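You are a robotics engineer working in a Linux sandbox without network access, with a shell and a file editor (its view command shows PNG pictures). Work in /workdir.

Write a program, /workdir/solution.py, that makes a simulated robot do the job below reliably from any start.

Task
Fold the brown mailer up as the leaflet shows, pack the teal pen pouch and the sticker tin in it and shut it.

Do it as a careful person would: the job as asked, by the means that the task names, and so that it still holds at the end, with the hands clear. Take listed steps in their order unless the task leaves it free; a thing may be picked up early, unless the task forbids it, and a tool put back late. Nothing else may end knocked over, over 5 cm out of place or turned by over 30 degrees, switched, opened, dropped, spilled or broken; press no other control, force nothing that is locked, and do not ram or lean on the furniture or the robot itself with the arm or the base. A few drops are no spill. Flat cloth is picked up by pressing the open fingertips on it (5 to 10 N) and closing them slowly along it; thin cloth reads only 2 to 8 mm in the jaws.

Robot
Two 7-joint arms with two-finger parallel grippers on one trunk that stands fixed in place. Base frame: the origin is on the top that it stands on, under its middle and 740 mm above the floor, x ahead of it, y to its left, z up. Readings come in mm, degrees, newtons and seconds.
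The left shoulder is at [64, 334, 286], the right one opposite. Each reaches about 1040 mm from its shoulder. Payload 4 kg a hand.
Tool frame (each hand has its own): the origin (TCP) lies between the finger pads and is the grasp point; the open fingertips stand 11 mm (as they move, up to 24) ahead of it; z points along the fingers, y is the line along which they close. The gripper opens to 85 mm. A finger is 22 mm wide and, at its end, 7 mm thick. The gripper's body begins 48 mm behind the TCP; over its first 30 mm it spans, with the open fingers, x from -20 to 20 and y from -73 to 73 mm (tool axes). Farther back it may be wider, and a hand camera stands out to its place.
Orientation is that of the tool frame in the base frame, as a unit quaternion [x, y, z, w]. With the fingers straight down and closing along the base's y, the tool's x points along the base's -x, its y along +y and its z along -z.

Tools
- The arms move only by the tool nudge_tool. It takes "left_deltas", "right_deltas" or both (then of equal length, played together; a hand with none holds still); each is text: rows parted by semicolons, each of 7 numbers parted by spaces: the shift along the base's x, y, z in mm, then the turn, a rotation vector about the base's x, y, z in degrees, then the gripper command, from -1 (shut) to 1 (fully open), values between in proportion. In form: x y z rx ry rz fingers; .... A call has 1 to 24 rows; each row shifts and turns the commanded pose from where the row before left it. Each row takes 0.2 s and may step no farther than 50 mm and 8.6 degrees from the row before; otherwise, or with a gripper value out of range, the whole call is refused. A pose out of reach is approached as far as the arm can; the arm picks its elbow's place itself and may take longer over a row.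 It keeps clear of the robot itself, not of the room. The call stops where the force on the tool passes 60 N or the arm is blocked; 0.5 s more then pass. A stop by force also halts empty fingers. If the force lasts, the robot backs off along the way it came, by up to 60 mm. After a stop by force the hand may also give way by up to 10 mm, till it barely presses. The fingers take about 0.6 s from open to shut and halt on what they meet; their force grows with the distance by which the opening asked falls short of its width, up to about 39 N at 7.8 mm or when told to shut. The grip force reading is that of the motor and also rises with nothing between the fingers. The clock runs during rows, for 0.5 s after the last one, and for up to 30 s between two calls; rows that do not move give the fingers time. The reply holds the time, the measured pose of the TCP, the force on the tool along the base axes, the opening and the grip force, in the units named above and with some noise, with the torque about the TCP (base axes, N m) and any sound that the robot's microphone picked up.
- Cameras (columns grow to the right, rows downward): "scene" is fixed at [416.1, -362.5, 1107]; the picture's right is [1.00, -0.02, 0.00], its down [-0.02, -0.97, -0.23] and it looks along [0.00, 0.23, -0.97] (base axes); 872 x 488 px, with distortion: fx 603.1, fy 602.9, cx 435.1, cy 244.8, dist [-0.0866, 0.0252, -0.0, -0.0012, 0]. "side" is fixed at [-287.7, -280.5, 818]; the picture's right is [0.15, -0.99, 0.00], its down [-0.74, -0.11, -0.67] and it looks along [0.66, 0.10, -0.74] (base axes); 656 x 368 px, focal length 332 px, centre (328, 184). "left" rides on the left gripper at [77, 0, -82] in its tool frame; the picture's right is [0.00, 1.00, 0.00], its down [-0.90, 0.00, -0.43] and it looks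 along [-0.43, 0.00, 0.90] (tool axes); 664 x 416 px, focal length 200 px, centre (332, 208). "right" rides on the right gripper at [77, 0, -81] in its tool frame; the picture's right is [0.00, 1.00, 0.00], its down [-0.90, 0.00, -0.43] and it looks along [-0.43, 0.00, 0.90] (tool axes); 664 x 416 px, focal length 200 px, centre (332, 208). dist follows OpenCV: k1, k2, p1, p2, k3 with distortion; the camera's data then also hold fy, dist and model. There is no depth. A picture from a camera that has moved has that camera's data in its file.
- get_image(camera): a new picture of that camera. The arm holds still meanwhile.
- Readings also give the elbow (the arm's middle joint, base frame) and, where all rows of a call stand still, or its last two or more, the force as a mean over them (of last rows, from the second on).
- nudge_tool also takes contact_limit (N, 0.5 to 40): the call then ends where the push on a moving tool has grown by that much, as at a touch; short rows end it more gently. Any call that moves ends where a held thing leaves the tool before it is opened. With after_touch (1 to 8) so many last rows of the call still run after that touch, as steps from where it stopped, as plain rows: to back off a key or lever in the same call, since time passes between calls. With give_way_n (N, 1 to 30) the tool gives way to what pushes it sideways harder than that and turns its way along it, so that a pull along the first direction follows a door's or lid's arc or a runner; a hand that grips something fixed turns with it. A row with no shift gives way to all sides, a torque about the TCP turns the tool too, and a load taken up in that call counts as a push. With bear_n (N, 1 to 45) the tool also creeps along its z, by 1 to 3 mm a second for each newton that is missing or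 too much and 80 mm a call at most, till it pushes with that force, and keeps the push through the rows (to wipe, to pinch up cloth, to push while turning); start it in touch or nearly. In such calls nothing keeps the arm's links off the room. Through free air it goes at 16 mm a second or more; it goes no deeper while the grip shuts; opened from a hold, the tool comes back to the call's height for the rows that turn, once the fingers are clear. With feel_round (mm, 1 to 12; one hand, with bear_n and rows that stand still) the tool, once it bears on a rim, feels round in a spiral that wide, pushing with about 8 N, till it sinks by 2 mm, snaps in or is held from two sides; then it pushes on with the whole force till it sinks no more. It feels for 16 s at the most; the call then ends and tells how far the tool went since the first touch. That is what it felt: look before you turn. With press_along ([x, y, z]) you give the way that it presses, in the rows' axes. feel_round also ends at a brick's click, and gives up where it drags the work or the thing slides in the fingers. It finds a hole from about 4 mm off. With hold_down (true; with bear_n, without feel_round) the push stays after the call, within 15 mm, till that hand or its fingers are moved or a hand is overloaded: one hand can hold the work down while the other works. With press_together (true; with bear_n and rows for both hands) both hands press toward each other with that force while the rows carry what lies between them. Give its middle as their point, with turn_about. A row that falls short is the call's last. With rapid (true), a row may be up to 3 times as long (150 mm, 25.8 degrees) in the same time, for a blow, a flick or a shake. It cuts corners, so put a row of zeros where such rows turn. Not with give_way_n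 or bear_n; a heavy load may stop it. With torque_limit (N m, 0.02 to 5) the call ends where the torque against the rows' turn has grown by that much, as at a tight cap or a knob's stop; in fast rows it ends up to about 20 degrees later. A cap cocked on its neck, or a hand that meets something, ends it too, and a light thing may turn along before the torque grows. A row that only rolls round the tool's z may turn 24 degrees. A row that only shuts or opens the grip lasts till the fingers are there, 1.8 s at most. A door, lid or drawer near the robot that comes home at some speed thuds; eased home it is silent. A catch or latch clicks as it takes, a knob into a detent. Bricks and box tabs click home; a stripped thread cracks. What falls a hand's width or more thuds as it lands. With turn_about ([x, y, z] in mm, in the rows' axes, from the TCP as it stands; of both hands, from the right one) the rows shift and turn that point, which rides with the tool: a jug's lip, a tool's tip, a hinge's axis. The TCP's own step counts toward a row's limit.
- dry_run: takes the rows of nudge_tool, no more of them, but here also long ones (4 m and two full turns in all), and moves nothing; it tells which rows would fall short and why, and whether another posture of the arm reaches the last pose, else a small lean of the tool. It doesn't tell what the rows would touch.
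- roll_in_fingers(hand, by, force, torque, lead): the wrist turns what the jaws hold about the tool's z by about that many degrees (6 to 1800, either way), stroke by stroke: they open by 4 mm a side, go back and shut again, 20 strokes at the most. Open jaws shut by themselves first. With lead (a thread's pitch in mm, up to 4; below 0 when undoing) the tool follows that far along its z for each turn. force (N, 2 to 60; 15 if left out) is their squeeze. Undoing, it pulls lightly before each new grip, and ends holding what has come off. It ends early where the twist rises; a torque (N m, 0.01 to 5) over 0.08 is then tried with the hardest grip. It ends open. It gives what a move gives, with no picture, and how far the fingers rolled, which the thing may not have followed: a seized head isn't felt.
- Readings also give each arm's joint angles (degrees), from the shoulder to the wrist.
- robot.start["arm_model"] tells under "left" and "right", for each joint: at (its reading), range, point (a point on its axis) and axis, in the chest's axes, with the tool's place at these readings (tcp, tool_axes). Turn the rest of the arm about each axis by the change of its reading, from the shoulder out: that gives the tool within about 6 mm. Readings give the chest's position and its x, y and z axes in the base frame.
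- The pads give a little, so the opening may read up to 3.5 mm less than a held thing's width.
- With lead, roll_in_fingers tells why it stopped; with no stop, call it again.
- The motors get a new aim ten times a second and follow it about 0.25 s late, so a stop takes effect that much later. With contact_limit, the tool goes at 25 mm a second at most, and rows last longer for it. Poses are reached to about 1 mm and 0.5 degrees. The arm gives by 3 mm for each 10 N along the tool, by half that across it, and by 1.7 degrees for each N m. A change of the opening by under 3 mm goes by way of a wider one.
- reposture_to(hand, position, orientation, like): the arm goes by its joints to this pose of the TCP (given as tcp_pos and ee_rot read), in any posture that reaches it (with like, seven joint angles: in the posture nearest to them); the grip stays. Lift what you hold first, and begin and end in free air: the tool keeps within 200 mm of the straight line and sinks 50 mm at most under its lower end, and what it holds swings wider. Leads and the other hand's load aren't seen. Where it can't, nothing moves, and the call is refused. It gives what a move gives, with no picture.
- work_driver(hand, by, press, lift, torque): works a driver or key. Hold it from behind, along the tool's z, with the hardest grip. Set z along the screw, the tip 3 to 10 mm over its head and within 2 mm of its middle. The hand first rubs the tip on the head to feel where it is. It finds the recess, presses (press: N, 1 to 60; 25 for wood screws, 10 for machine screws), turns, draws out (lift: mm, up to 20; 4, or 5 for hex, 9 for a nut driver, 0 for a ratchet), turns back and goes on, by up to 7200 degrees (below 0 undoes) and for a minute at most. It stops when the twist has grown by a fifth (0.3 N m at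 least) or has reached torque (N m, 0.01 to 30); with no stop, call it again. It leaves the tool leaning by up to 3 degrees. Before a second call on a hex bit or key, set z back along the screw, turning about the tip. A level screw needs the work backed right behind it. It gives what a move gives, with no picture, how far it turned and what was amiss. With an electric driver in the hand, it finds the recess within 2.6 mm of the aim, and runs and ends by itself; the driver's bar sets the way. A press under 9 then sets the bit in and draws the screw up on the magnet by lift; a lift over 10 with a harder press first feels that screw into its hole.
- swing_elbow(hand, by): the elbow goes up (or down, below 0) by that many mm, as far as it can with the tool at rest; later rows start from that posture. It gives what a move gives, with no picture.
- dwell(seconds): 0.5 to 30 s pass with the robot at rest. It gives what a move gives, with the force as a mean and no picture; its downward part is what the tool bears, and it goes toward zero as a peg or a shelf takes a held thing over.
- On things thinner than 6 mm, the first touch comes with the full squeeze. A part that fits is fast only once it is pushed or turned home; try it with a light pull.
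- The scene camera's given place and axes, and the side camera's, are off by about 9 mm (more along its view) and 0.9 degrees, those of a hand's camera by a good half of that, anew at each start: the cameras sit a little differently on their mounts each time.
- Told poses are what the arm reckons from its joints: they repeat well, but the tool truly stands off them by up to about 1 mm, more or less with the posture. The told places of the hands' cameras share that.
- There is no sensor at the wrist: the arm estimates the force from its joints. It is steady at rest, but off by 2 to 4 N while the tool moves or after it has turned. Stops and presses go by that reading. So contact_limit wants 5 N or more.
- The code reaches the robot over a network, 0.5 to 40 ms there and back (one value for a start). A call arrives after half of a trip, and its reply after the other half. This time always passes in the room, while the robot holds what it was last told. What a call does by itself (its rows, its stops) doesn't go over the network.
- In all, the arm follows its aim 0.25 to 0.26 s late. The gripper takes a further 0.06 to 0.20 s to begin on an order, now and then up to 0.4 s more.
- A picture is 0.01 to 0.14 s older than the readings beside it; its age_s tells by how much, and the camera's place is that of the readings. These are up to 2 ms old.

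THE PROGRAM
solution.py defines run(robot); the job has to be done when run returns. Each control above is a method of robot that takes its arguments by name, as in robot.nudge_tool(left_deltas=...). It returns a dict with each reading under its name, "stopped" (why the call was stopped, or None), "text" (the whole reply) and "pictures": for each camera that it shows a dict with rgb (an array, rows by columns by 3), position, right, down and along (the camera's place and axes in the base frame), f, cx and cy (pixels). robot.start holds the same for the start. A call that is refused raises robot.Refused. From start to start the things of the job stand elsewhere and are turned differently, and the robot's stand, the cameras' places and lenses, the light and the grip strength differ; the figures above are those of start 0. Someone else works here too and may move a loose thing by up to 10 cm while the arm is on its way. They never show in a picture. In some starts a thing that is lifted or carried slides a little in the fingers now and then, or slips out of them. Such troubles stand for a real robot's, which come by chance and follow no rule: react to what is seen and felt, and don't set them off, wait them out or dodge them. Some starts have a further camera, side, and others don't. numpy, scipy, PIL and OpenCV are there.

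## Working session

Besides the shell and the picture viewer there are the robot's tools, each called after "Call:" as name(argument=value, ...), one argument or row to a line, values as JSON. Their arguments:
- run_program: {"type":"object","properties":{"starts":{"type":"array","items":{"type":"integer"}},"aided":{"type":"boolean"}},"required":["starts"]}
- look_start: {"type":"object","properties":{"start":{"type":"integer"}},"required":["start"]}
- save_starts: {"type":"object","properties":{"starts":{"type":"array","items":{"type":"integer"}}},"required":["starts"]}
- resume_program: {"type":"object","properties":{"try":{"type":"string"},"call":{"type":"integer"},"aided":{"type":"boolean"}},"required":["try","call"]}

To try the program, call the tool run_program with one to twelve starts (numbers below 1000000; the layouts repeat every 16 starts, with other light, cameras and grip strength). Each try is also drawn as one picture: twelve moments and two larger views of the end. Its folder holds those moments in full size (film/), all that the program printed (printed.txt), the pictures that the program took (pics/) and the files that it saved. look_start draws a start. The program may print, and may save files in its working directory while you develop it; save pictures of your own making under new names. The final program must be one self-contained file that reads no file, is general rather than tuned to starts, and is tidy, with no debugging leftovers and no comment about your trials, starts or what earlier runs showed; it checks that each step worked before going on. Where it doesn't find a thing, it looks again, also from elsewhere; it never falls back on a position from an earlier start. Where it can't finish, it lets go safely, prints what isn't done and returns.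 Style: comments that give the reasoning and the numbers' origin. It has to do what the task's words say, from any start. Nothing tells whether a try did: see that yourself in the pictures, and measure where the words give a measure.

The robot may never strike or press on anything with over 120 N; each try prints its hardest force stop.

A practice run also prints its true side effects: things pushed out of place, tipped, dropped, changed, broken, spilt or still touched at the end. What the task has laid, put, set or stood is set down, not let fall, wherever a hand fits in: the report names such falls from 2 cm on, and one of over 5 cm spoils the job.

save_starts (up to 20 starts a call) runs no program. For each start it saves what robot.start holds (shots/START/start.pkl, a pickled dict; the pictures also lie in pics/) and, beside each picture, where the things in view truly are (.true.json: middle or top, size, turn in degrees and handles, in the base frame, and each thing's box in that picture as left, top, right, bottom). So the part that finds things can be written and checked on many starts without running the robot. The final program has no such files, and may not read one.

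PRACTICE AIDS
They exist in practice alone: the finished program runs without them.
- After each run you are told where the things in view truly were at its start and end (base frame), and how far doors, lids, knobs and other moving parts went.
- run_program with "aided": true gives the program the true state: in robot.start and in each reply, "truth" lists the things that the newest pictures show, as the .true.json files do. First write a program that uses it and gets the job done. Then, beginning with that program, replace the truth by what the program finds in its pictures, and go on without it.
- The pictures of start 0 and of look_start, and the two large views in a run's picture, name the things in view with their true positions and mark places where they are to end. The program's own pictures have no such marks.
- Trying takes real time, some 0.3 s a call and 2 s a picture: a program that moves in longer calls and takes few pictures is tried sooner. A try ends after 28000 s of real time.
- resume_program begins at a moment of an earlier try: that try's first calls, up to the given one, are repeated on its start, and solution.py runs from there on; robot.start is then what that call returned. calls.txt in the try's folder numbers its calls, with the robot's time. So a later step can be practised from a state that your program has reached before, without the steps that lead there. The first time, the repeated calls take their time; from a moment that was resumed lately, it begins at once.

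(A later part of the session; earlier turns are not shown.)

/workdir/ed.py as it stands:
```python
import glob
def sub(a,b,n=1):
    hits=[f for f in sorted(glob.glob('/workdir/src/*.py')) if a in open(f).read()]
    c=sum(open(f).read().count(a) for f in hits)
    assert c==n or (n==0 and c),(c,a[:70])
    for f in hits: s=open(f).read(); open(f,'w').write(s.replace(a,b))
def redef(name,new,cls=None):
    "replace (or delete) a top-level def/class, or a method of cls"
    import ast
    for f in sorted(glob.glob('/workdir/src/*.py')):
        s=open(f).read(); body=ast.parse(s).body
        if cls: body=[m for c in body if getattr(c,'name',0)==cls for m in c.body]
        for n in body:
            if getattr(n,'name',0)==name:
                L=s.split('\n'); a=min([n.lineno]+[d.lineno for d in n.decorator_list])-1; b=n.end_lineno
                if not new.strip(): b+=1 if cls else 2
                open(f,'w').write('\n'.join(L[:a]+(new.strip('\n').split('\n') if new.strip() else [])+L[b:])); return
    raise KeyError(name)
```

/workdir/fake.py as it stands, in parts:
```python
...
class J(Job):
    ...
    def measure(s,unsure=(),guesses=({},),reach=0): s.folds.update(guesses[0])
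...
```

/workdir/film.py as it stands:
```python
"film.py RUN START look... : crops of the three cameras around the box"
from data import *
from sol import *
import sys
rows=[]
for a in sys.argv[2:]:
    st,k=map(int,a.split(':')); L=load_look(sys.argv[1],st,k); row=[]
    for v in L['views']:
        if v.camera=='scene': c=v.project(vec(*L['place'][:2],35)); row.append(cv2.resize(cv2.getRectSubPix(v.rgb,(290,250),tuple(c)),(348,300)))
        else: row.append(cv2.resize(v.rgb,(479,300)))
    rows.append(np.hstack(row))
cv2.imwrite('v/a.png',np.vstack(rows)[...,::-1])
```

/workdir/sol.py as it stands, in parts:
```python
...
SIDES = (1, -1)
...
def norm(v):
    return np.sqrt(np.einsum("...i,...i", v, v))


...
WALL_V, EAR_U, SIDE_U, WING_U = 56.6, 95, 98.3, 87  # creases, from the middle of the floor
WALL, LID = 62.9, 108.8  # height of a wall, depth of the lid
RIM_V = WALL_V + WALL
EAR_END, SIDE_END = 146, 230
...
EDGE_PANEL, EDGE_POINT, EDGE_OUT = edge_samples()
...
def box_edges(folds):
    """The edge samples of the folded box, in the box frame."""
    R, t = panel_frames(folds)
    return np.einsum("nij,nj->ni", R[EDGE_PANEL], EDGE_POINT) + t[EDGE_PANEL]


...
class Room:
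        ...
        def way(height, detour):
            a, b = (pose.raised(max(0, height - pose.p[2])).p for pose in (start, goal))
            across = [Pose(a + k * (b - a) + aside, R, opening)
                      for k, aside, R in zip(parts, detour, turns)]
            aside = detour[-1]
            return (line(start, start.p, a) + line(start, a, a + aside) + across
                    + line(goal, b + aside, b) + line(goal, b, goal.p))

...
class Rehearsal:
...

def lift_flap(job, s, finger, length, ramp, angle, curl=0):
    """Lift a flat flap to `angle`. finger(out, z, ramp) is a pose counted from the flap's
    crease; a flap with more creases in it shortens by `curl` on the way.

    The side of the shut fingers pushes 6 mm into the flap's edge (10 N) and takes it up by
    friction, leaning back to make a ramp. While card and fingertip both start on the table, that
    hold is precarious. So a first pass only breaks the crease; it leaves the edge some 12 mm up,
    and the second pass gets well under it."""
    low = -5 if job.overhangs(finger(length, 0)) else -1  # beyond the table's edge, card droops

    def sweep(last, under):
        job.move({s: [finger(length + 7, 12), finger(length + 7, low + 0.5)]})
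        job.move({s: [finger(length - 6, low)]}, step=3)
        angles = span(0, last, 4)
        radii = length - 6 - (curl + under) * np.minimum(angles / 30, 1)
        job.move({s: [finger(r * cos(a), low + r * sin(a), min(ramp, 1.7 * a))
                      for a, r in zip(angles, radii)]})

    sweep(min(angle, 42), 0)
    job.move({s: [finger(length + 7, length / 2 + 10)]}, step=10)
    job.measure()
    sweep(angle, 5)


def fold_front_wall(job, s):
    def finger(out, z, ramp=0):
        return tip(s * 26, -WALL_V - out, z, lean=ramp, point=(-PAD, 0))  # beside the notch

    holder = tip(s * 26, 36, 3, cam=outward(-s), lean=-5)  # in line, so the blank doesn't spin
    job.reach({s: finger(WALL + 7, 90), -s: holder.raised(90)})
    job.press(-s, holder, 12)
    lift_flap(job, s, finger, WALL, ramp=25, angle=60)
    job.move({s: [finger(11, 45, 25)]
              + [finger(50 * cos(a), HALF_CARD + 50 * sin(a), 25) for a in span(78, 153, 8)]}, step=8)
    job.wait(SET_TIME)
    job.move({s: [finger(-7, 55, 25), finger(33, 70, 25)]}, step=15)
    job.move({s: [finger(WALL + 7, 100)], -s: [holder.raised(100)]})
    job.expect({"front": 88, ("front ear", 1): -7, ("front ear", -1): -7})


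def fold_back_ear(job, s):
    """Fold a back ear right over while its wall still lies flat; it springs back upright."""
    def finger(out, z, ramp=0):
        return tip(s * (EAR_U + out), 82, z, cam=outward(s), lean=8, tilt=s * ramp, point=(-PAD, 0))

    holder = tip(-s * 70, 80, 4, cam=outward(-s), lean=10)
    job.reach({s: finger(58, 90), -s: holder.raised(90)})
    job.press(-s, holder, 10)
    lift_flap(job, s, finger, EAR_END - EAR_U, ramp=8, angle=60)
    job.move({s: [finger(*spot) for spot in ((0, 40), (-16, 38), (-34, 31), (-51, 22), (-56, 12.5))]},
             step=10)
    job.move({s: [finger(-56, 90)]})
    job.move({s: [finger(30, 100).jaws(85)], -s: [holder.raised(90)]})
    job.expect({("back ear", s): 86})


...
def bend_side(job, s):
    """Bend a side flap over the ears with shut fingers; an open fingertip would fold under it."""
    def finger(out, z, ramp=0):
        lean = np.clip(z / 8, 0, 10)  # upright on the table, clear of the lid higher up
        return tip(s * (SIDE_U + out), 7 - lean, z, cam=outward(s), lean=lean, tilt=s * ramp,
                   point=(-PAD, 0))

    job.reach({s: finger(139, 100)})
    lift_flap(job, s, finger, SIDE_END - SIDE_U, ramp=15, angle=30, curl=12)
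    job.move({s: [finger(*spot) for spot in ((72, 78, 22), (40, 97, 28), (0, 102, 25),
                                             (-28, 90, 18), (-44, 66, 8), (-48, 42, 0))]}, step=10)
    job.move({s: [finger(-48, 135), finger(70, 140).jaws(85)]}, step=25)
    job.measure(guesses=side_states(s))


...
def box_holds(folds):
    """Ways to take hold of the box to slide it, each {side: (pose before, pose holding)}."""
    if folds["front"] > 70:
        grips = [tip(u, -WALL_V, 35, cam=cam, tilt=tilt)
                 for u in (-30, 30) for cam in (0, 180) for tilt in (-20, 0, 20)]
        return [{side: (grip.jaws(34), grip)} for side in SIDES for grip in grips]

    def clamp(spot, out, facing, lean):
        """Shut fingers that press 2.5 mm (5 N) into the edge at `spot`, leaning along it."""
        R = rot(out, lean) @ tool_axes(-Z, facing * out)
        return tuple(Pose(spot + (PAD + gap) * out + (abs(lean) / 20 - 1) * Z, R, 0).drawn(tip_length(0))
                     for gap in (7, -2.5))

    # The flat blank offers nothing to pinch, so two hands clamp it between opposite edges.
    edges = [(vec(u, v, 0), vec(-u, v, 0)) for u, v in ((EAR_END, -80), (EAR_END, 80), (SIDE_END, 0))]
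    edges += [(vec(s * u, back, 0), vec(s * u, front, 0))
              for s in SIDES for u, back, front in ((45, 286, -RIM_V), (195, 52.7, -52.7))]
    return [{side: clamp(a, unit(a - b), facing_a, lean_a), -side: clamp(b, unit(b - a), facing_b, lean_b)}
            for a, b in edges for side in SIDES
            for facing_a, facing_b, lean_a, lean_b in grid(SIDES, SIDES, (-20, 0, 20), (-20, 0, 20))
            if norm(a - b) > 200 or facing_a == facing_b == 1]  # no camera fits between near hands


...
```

```bash
cd /workdir && W=170 ./lg 040 2 195 240; python3 film.py 040 2:24; for s in 1 5 6 8 109 111 9 11; do echo == $s; grep -n -A32 "===== raise the back" runs/040_start$s/log.txt | grep -E "LOOK|perform>raise" | tail -5 | cut -c1-150; done
```

```text
199 368s go>travel l*[95 85 126] F[2 -7 -5] w50 r[-495 -33 390] F[-3 3 0] w85
200 372s go>travel l[95 85 126] F[2 -7 -5] w50 r*[-95 84 125] F[-1 4 3] w50
LOOK 27 [437 233  79] moved 1 err [ 1.9 -1.4  0. ] tilt 18 19.0 
204 373s perform>raise_back_wall l[95 84 126] F[2 -7 -5] w50 r*[-94 84 86] F[-1 2 1] w45
205 374s raise_back_wall>pinch l[95 84 126] F[2 -7 -5] w50 r*[-95 84 25] F[-2 3 2] w45
206 375s raise_back_wall>pinch l[95 84 126] F[2 -7 -5] w50 r*[-96 84 22] F[-2 4 2] w3
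207 376s perform>raise_back_wall l*[116 -16 115] F[1 -8 -5] w45 r[-96 84 22] F[-2 4 2] w3
208 378s perform>raise_back_wall l[116 -15 115] F[1 -9 -5] w45 r*[-95 69 34] F[-1 5 2] w3
209 379s perform>raise_back_wall l*[95 63 97] F[3 -10 -4] w45 r[-95 69 34] F[-1 5 2] w3
210 380s raise_back_wall>pinch l*[95 63 36] F[-0 -7 -5] w45 r[-95 69 34] F[-2 5 3] w3
211 381s raise_back_wall>pinch l*[95 63 34] F[-1 -8 -5] w3 r[-95 69 34] F[-1 5 2] w3
212 382s raise_back_wall>let_go l[95 63 34] F[-0 -7 -4] w3 r*[-95 69 34] F[-1 5 2] w27
213 383s raise_back_wall>let_go l[95 63 34] F[0 -7 -4] w3 r*[-95 34 95] F[0 2 0] w27
214 384s perform>raise_back_wall l[95 63 34] F[-0 -8 -5] w3 r*[-116 -16 115] F[-2 4 1] w45
215 386s perform>raise_back_wall l*[95 45 34] F[1 -6 -2] w3 r[-115 -15 115] F[-0 5 1] w45
216 387s perform>raise_back_wall l[95 45 34] F[0 -7 -2] w3 r*[-96 45 98] F[-3 4 1] w45
217 388s raise_back_wall>pinch l[95 45 34] F[0 -7 -2] w3 r*[-96 45 38] F[-3 3 2] w45
218 390s raise_back_wall>pinch l[95 45 34] F[-0 -6 -2] w3 r*[-95 45 35] F[-2 3 2] w3
219 391s raise_back_wall>let_go l*[96 46 33] F[1 -7 -5] w27 r[-95 46 36] F[-3 5 3] w3
220 392s raise_back_wall>let_go l*[95 11 94] F[-0 -7 -7] w27 r[-95 46 36] F[-3 4 3] w3
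221 393s perform>raise_back_wall l*[116 -15 115] F[-0 -7 -5] w45 r[-95 46 36] F[-3 4 3] w3
222 395s perform>raise_back_wall l[115 -15 114] F[-0 -7 -5] w45 r*[-95 29 27] F[-3 5 4] w3
223 395s perform>raise_back_wall l[115 -15 114] F[-0 -7 -5] w45 r*[-95 29 27] F[-4 5 13] w3
224 399s go>travel l*[248 -3 99] F[-1 -6 -3] w0 r[-95 29 27] F[-4 5 13] w3
225 401s travel>raise_elbow swing_elbow l[248 -3 99] F[-0 -5 -4] w0 r[-94 29 27] F[-4 4 13] w3
LOOK 28 [438 231  79] moved 3 err [-1.6 -3.  -0.5] back=89(89) be-=90(90)
229 403s lift_flap>sweep l*[248 8 -5] F[1 -7 -3] w0 r[-92 31 27] F[-4 4 13] w3
230 404s lift_flap>sweep l*[241 7 -5] F[10 -7 -4] w0 r[-93 32 27] F[-5 5 14] w3
231 406s lift_flap>sweep l*[208 1 49] F[3 -5 -3] w0 r[-94 32 27] F[-6 4 13] w3
232 408s bend_side>lift_flap l*[248 -2 76] F[-1 -5 -4] w0 r[-94 32 27] F[-6 4 12] w3
LOOK 29 [440 229  78] moved 6 err [-1.9 -1.3  0.1] 
236 409s lift_flap>sweep l*[248 8 -6] F[-0 -6 -2] w0 r[-93 32 26] F[-6 4 12] w3
237 411s lift_flap>sweep l*[241 6 -4] F[9 -7 -3] w0 r[-93 32 26] F[-6 4 12] w3
238 413s lift_flap>sweep l*[203 1 46] F[2 -6 -3] w0 r[-93 32 26] F[-6 4 12] w3
239 418s roll_side>bend_side l*[60 0 43] F[0 -8 1] w0 r[-92 31 26] F[-5 5 12] w3
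240 420s roll_side>bend_side l*[179 -5 152] F[0 -7 -3] w85 r[-91 31 26] F[-5 5 12] w3
LOOK 30 [444 226  76] moved 9 err [-2.1 -2.3  0.2] t+=50(51) i+=17(20) fe-=90(98) be-=94(118)
== 1
120-145 277s perform>raise_back_wall l[95 46 35] F[5 4 1] w3 r*[-114 -15 114] F[1 -3 -1] w45
121-146 279s perform>raise_back_wall l*[94 30 25] F[2 2 1] w3 r[-114 -15 115] F[1 -3 -1] w45
122-147 280s perform>raise_back_wall l*[94 29 25] F[5 3 11] w3 r[-114 -15 115] F[1 -3 -2] w45
124-LOOK 18 [322 -77 100] moved 1 err [-2.3  0.2 -0. ] back=87(88) be+=90(85)
129-LOOK 19 [325 -70 103] moved 14 err [-2.   2.5  0.3] fe+=90(74) be+=93(85) t-=6(0) i-=5(0)
== 5
120-143 275s perform>raise_back_wall l[96 45 36] F[5 4 -3] w3 r*[-116 -15 116] F[2 -2 4] w45
121-144 277s perform>raise_back_wall l*[95 30 27] F[2 5 -4] w3 r[-115 -14 115] F[2 -1 4] w45
122-145 278s perform>raise_back_wall l*[95 30 24] F[2 4 4] w3 r[-115 -14 115] F[2 -1 4] w45
124-LOOK 18 [322 -81 105] moved 2 err [ 0.5 -0.4 -0. ] back=89(89) be+=91(83)
129-LOOK 19 [322 -76 106] moved 8 err [ 0.1 -0.1 -0.1] t-=8(0) i-=3(0)
== 6
130-163 298s perform>raise_back_wall l[96 64 34] F[-2 -0 2] w3 r*[-115 -15 115] F[2 1 -3] w45
131-164 300s perform>raise_back_wall l*[96 46 33] F[-3 2 2] w3 r[-115 -15 115] F[3 1 -3] w45
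132-165 300s perform>raise_back_wall l[96 46 33] F[-3 1 2] w3 r*[-95 45 98] F[0 -2 -3] w45
137-170 306s perform>raise_back_wall l*[115 -14 115] F[-4 1 0] w45 r[-95 45 35] F[2 -1 -2] w3
138-171 308s perform>raise_back_wall l[115 -14 115] F[-3 1 -1] w45 r*[-95 30 25] F[2 1 -0] w3
== 8
143-181 330s perform>raise_back_wall l[95 64 35] F[-2 2 3] w3 r*[-114 -15 114] F[-1 -1 -1] w45
144-182 332s perform>raise_back_wall l*[94 46 34] F[-5 1 6] w3 r[-114 -15 114] F[-1 -2 -0] w45
145-183 333s perform>raise_back_wall l[94 46 34] F[-4 1 6] w3 r*[-95 45 97] F[-0 -3 0] w45
150-188 340s perform>raise_back_wall l*[116 -14 115] F[-4 2 -1] w45 r[-95 45 35] F[-2 -2 1] w3
151-189 341s perform>raise_back_wall l[115 -14 115] F[-2 0 1] w45 r*[-95 29 25] F[-3 -2 2] w3
== 109
124-151 282s perform>raise_back_wall l[96 46 35] F[4 4 -1] w3 r*[-115 -15 113] F[-1 -5 -3] w45
125-152 284s perform>raise_back_wall l*[96 30 27] F[3 3 1] w3 r[-114 -15 113] F[-1 -4 -4] w45
126-153 285s perform>raise_back_wall l*[95 30 26] F[5 2 12] w3 r[-114 -15 113] F[-2 -4 -3] w45
128-LOOK 19 [321 -80 101] moved 1 err [-2.3 -1.5  0.5] back=89(90) be+=90(85)
133-LOOK 20 [322 -78 102] moved 5 err [-2.3 -2.2  0.2] t-=10(0) i-=3(0)
== 111
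139-174 312s perform>raise_back_wall l*[115 -15 114] F[-2 1 -1] w45 r[-95 45 35] F[3 -5 3] w3
140-175 313s perform>raise_back_wall l[115 -15 114] F[-1 1 -2] w45 r*[-95 30 27] F[1 -4 10] w3
141-176 314s perform>raise_back_wall l[115 -15 114] F[-1 1 -1] w45 r*[-95 30 26] F[-0 -6 21] w3
143-LOOK 22 [350   3  88] moved 4 err [ 0.   0.7 -0.2] back=89(89) be-=90(87)
148-LOOK 23 [351  -1  87] moved 7 err [ 0.1  0.9 -0.3] i+=14(0) be-=92(84)
== 9
141-174 326s perform>raise_back_wall l[96 45 35] F[2 1 3] w3 r*[-115 -15 115] F[3 0 -3] w45
142-175 328s perform>raise_back_wall l*[96 30 24] F[0 1 3] w3 r[-115 -14 114] F[4 0 -2] w45
143-176 329s perform>raise_back_wall l*[96 30 24] F[2 0 13] w3 r[-115 -14 114] F[3 0 -2] w45
145-LOOK 23 [316 -78 101] moved 4 err [-3.   0.7  0.1] back=89(90) be+=90(98)
150-LOOK 24 [317 -74 102] moved 6 err [-2.7 -0.3  0.1] be+=92(101) i-=14(0)
== 11
149-190 342s perform>raise_back_wall l[95 45 35] F[-3 -1 0] w3 r*[-115 -15 115] F[1 -2 1] w45
150-191 344s perform>raise_back_wall l*[95 30 26] F[-2 -2 3] w3 r[-115 -15 115] F[1 -3 1] w45
151-192 345s perform>raise_back_wall l*[95 29 26] F[-1 -3 12] w3 r[-115 -15 115] F[1 -2 1] w45
153-LOOK 26 [325 -80 102] moved 1 err [-1.3 -0.5  0.2] back=87(88) be+=90(87)
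158-LOOK 27 [327 -78 103] moved 5 err [-1.4 -2.2 -0.1] fe+=89(77) t-=4(0) i-=13(0)
```

View /workdir/v/a.png

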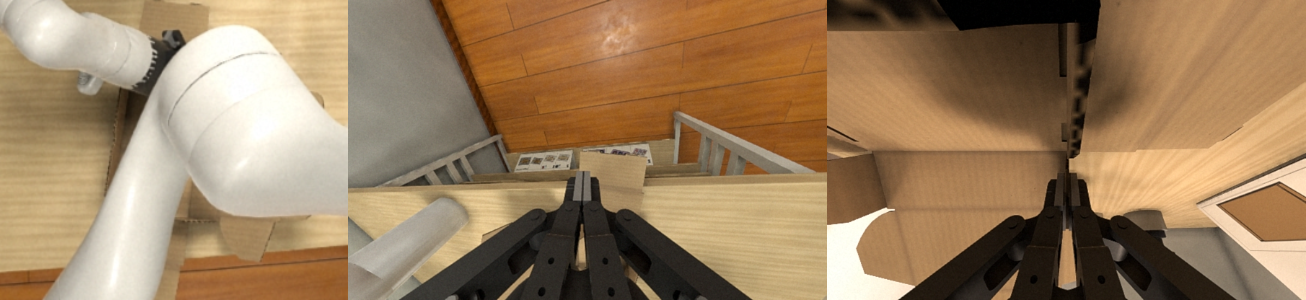

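```bash
cd /workdir && cat > e.py <<'E'
from ed import *
sub('def lift_flap(job, s, finger, length, ramp, angle, curl=0):\n    """Lift a flat flap to `angle`. finger(out, z, ramp) is a pose counted from the flap\'s\n    crease; a flap with more creases in it shortens by `curl` on the way.',
    'def lift_flap(job, s, panel, finger, length, ramp, angle, curl=0):\n    """Lift the flat flap that ends in `panel` to `angle`. finger(out, z, ramp) is a pose counted\n    from the flap\'s crease; a flap with more creases in it shortens by `curl` on the way.')
sub('''    job.measure()
    sweep(angle, 5)''','''    job.measure(guesses=[{}, {panel: 14}])
    sweep(angle, 5)''')
sub('lift_flap(job, s, finger, WALL,','lift_flap(job, s, "front", finger, WALL,')
sub('lift_flap(job, s, finger, EAR_END - EAR_U,','lift_flap(job, s, ("back ear", s), finger, EAR_END - EAR_U,')
sub('lift_flap(job, s, finger, SIDE_END - SIDE_U,','lift_flap(job, s, ("inner", s), finger, SIDE_END - SIDE_U,')
sub('''              for s in SIDES for u, back, front in ((45, 286, -RIM_V), (195, 52.7, -52.7))]
''','''              for s in SIDES for u, back, front in ((45, 286, -RIM_V), (195, 52.7, -52.7))]
    lying = box_edges(folds)[:, 2] < 4
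    edges = [pair for pair in edges if all(lying[norm(EDGE_POINT - spot).argmin()] for spot in pair)]
''')
E
python3 e.py && ./mk h_aided.py && cat smoke.py data.py | head -80 && timeout 500 python3 smoke.py 2>&1 | tail -12 && python3 fake.py 2 | tail -20
```

```text
"replays saved pictures through the Job's seeing code"
from data import *
import solution as S,types,os
os.chdir('/tmp')
def robot(run,st,k):
    L=load_look(run,st,k); pics={c:{**L['pictures'][c],'rgb':v.rgb} for c,v in zip(S.CAMERAS,L['views'])}; rep={**L['reply'],'pictures':pics,'stopped':None,'arm_model':{h:{'axis':[[0,0,-1]]} for h in('left','right')}}
    f=lambda **k:rep
    return L,types.SimpleNamespace(start=rep,Refused=KeyError,get_image=f,nudge_tool=f,reposture_to=f,swing_elbow=f,dwell=f)
L,r=robot('036',12,1); spy=S.Spy(r); j=spy.job=S.Dev(spy); j.survey(); print(j.place,*j.things.values())
j.search(S.TIN); j.recover(S.STAGES[4],S.OVERVIEWS[0]); print(j.place,*j.things.values(),{short(k):round(v) for k,v in j.folds.items() if abs(v)>4})
L,spy.r=robot('036',12,39); j.place=L['place']; j.folds=L['folds']; j.arms.reply=L['reply']
for t in (S.POUCH,S.TIN):
    j.things[t]=j.place+[50,50,0]; print(j.spot(t),j.things[t]-j.place); j.pack(t,(90,)); print(j.packed[-1].name)
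import pickle,glob,json,numpy as np,cv2,viz
np.set_printoptions(precision=1,suppress=True,linewidth=190)
def survey(i): return pickle.load(open(sorted(glob.glob(f'/workdir/runs/0[23]*_start{i}/survey.pkl'))[-1],'rb'))
def truth(i):
    T={}
    for f in glob.glob(f'/workdir/shots/{i%16}/pics/*.true.json'):
        for t in json.load(open(f))['things']: T[t['name']]=t
    return {k:np.array([*T[n]['centre'][:2],T[n]['yaw']]) for k,n in dict(box='brown mailer',pouch='teal pen pouch',tin='sticker tin',leaflet='mailer leaflet').items() if n in T}
import sol,types
def arms_of(r): return sol.Arms(types.SimpleNamespace(start=r))
def views_of(i):
    S=survey(i); out=[]; col={}
    for r in S[::-1]:
        a=arms_of(r); balls=np.vstack([sol.TRUNK,a.balls(1),a.balls(-1)])
        for c,p in r['pictures'].items():
            if c=='side': continue
            v=sol.View(c,p,balls,col.get(c)); col[c]=v.table_colour; v.rgb=p['rgb']; out.append(v)
    return out
def classes(v):
    im=v.rgb//3
    for f,c in (('table',(200,200,0)),('card',(200,100,0)),('floor',(120,0,0)),('paper',(255,255,255)),('teal',(0,255,255))): im[getattr(v,f)()]=c
    m=v.free<0.5; im[m]=v.rgb[m]//2+np.uint8([0,0,100]); return im
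def overlay(v,place,folds,k=2):
    o=sol.Outline(v,place,folds); m,q=o.match(1.5); im=cv2.resize(v.rgb,None,fx=k,fy=k,interpolation=cv2.INTER_CUBIC)
    for p,g in zip(o.pixels,q): cv2.circle(im,tuple(np.int32(((p+.5)*k-.5)*16)),20,(0,255,0) if g>.4 else (255,0,0),-1,cv2.LINE_AA,4)
    return im
REF={'back wall':(0,56.6),'front wall':(0,-56.6),'left outer wall':(-98.3,0),'right outer wall':(98.3,0)}
def fine_truth(things,flat=False):
    T={t['name'].replace('brown mailer ',''):t for t in things}; t=T['brown mailer']; ref=dict(REF)
    if flat: ref.update({'left wall top':(-161.3,0),'right wall top':(161.3,0),'left inner wall':(-168.1,0),'right inner wall':(168.1,0),'lid':(0,119.5),'tuck flap':(0,228.3)})
    A=np.array([(0,0)]+[ref[k] for k in ref if k in T])@[1,1j]; B=np.array([t['centre'][:2]]+[T[k]['pivot'][:2] for k in ref if k in T])@[1,1j]
    r=((B-B.mean())*np.conj(A-A.mean())).sum()+3300*np.exp(1j*np.radians(t['yaw'])); r/=abs(r); c=B.mean()-r*A.mean(); return np.array([c.real,c.imag,np.degrees(np.angle(r))])
def start_truth(i): return fine_truth([t for f in glob.glob(f'/workdir/shots/{i%16}/pics/*.true.json') for t in json.load(open(f))['things']],True)
def load_look(run,start,k):
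    d=glob.glob(f'/workdir/runs/*{run}_start{start}')[0]; L=pickle.load(open(f'{d}/look{k:02d}.pkl','rb')); a=arms_of(L['reply']); balls=np.vstack([sol.TRUNK,a.balls(1),a.balls(-1)]); V=[]
    for i,c in enumerate(sol.CAMERAS):
        p=dict(L['pictures'][c]); p['rgb']=cv2.imdecode(p['rgb'],1); v=sol.View(c,p,balls,L['colours'].get(c)); v.rgb=p['rgb']; v.error=L['errors'].reshape(-1,6)[i]; V.append(v)
    L['views']=V; L['arms']=a; return L
def true_state(L):
    import solution as S
    T=L['T']; f={k:T[n]['now'] for k,n in S.TN.items() if n in T}
    return (S.true_place(T) if 'brown mailer' in T else None),f,T.get('brown mailer',{}).get('tilt')
def n_looks(run,start): return len(glob.glob(f'/workdir/runs/*{run}_start{start}/look*.pkl'))
def short(n): return n if isinstance(n,str) else ''.join(w[0] for w in n[0].split())+'+-'[n[1]<0]
[238.7 117.9 115.8] [ 198.5 -292.5   10. ] [249. 366.   0.]
[238.7 117.9 115.8] [ 198.5 -292.5   10. ] [249. 366.   0.] {}
True [-7.  -5.  93.2]
pen pouch
True [ -6.   -5.  -79.8]
sticker tin
== 2  T r tin 0.9 -1 y10 lean-30 [ 17 133 267] [570 -50   0]  S 12 -1[150 -64]>[111 225] +1[238 348]>[527 298] [408 240 100]  S 9 [408 240  80]  T pouch 0.0 1 y0 lean0 [652 155  64] [406 240 170]  S 4 [324 160  80]  T r tin 0.0 -1 y0 lean0 [570 -50  90] [322 160  80]
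   519s sim, 33s cpu {'strain perform>prepare>slide': (1.1, -1, [148, -73, 22], 'gap-1')}
```

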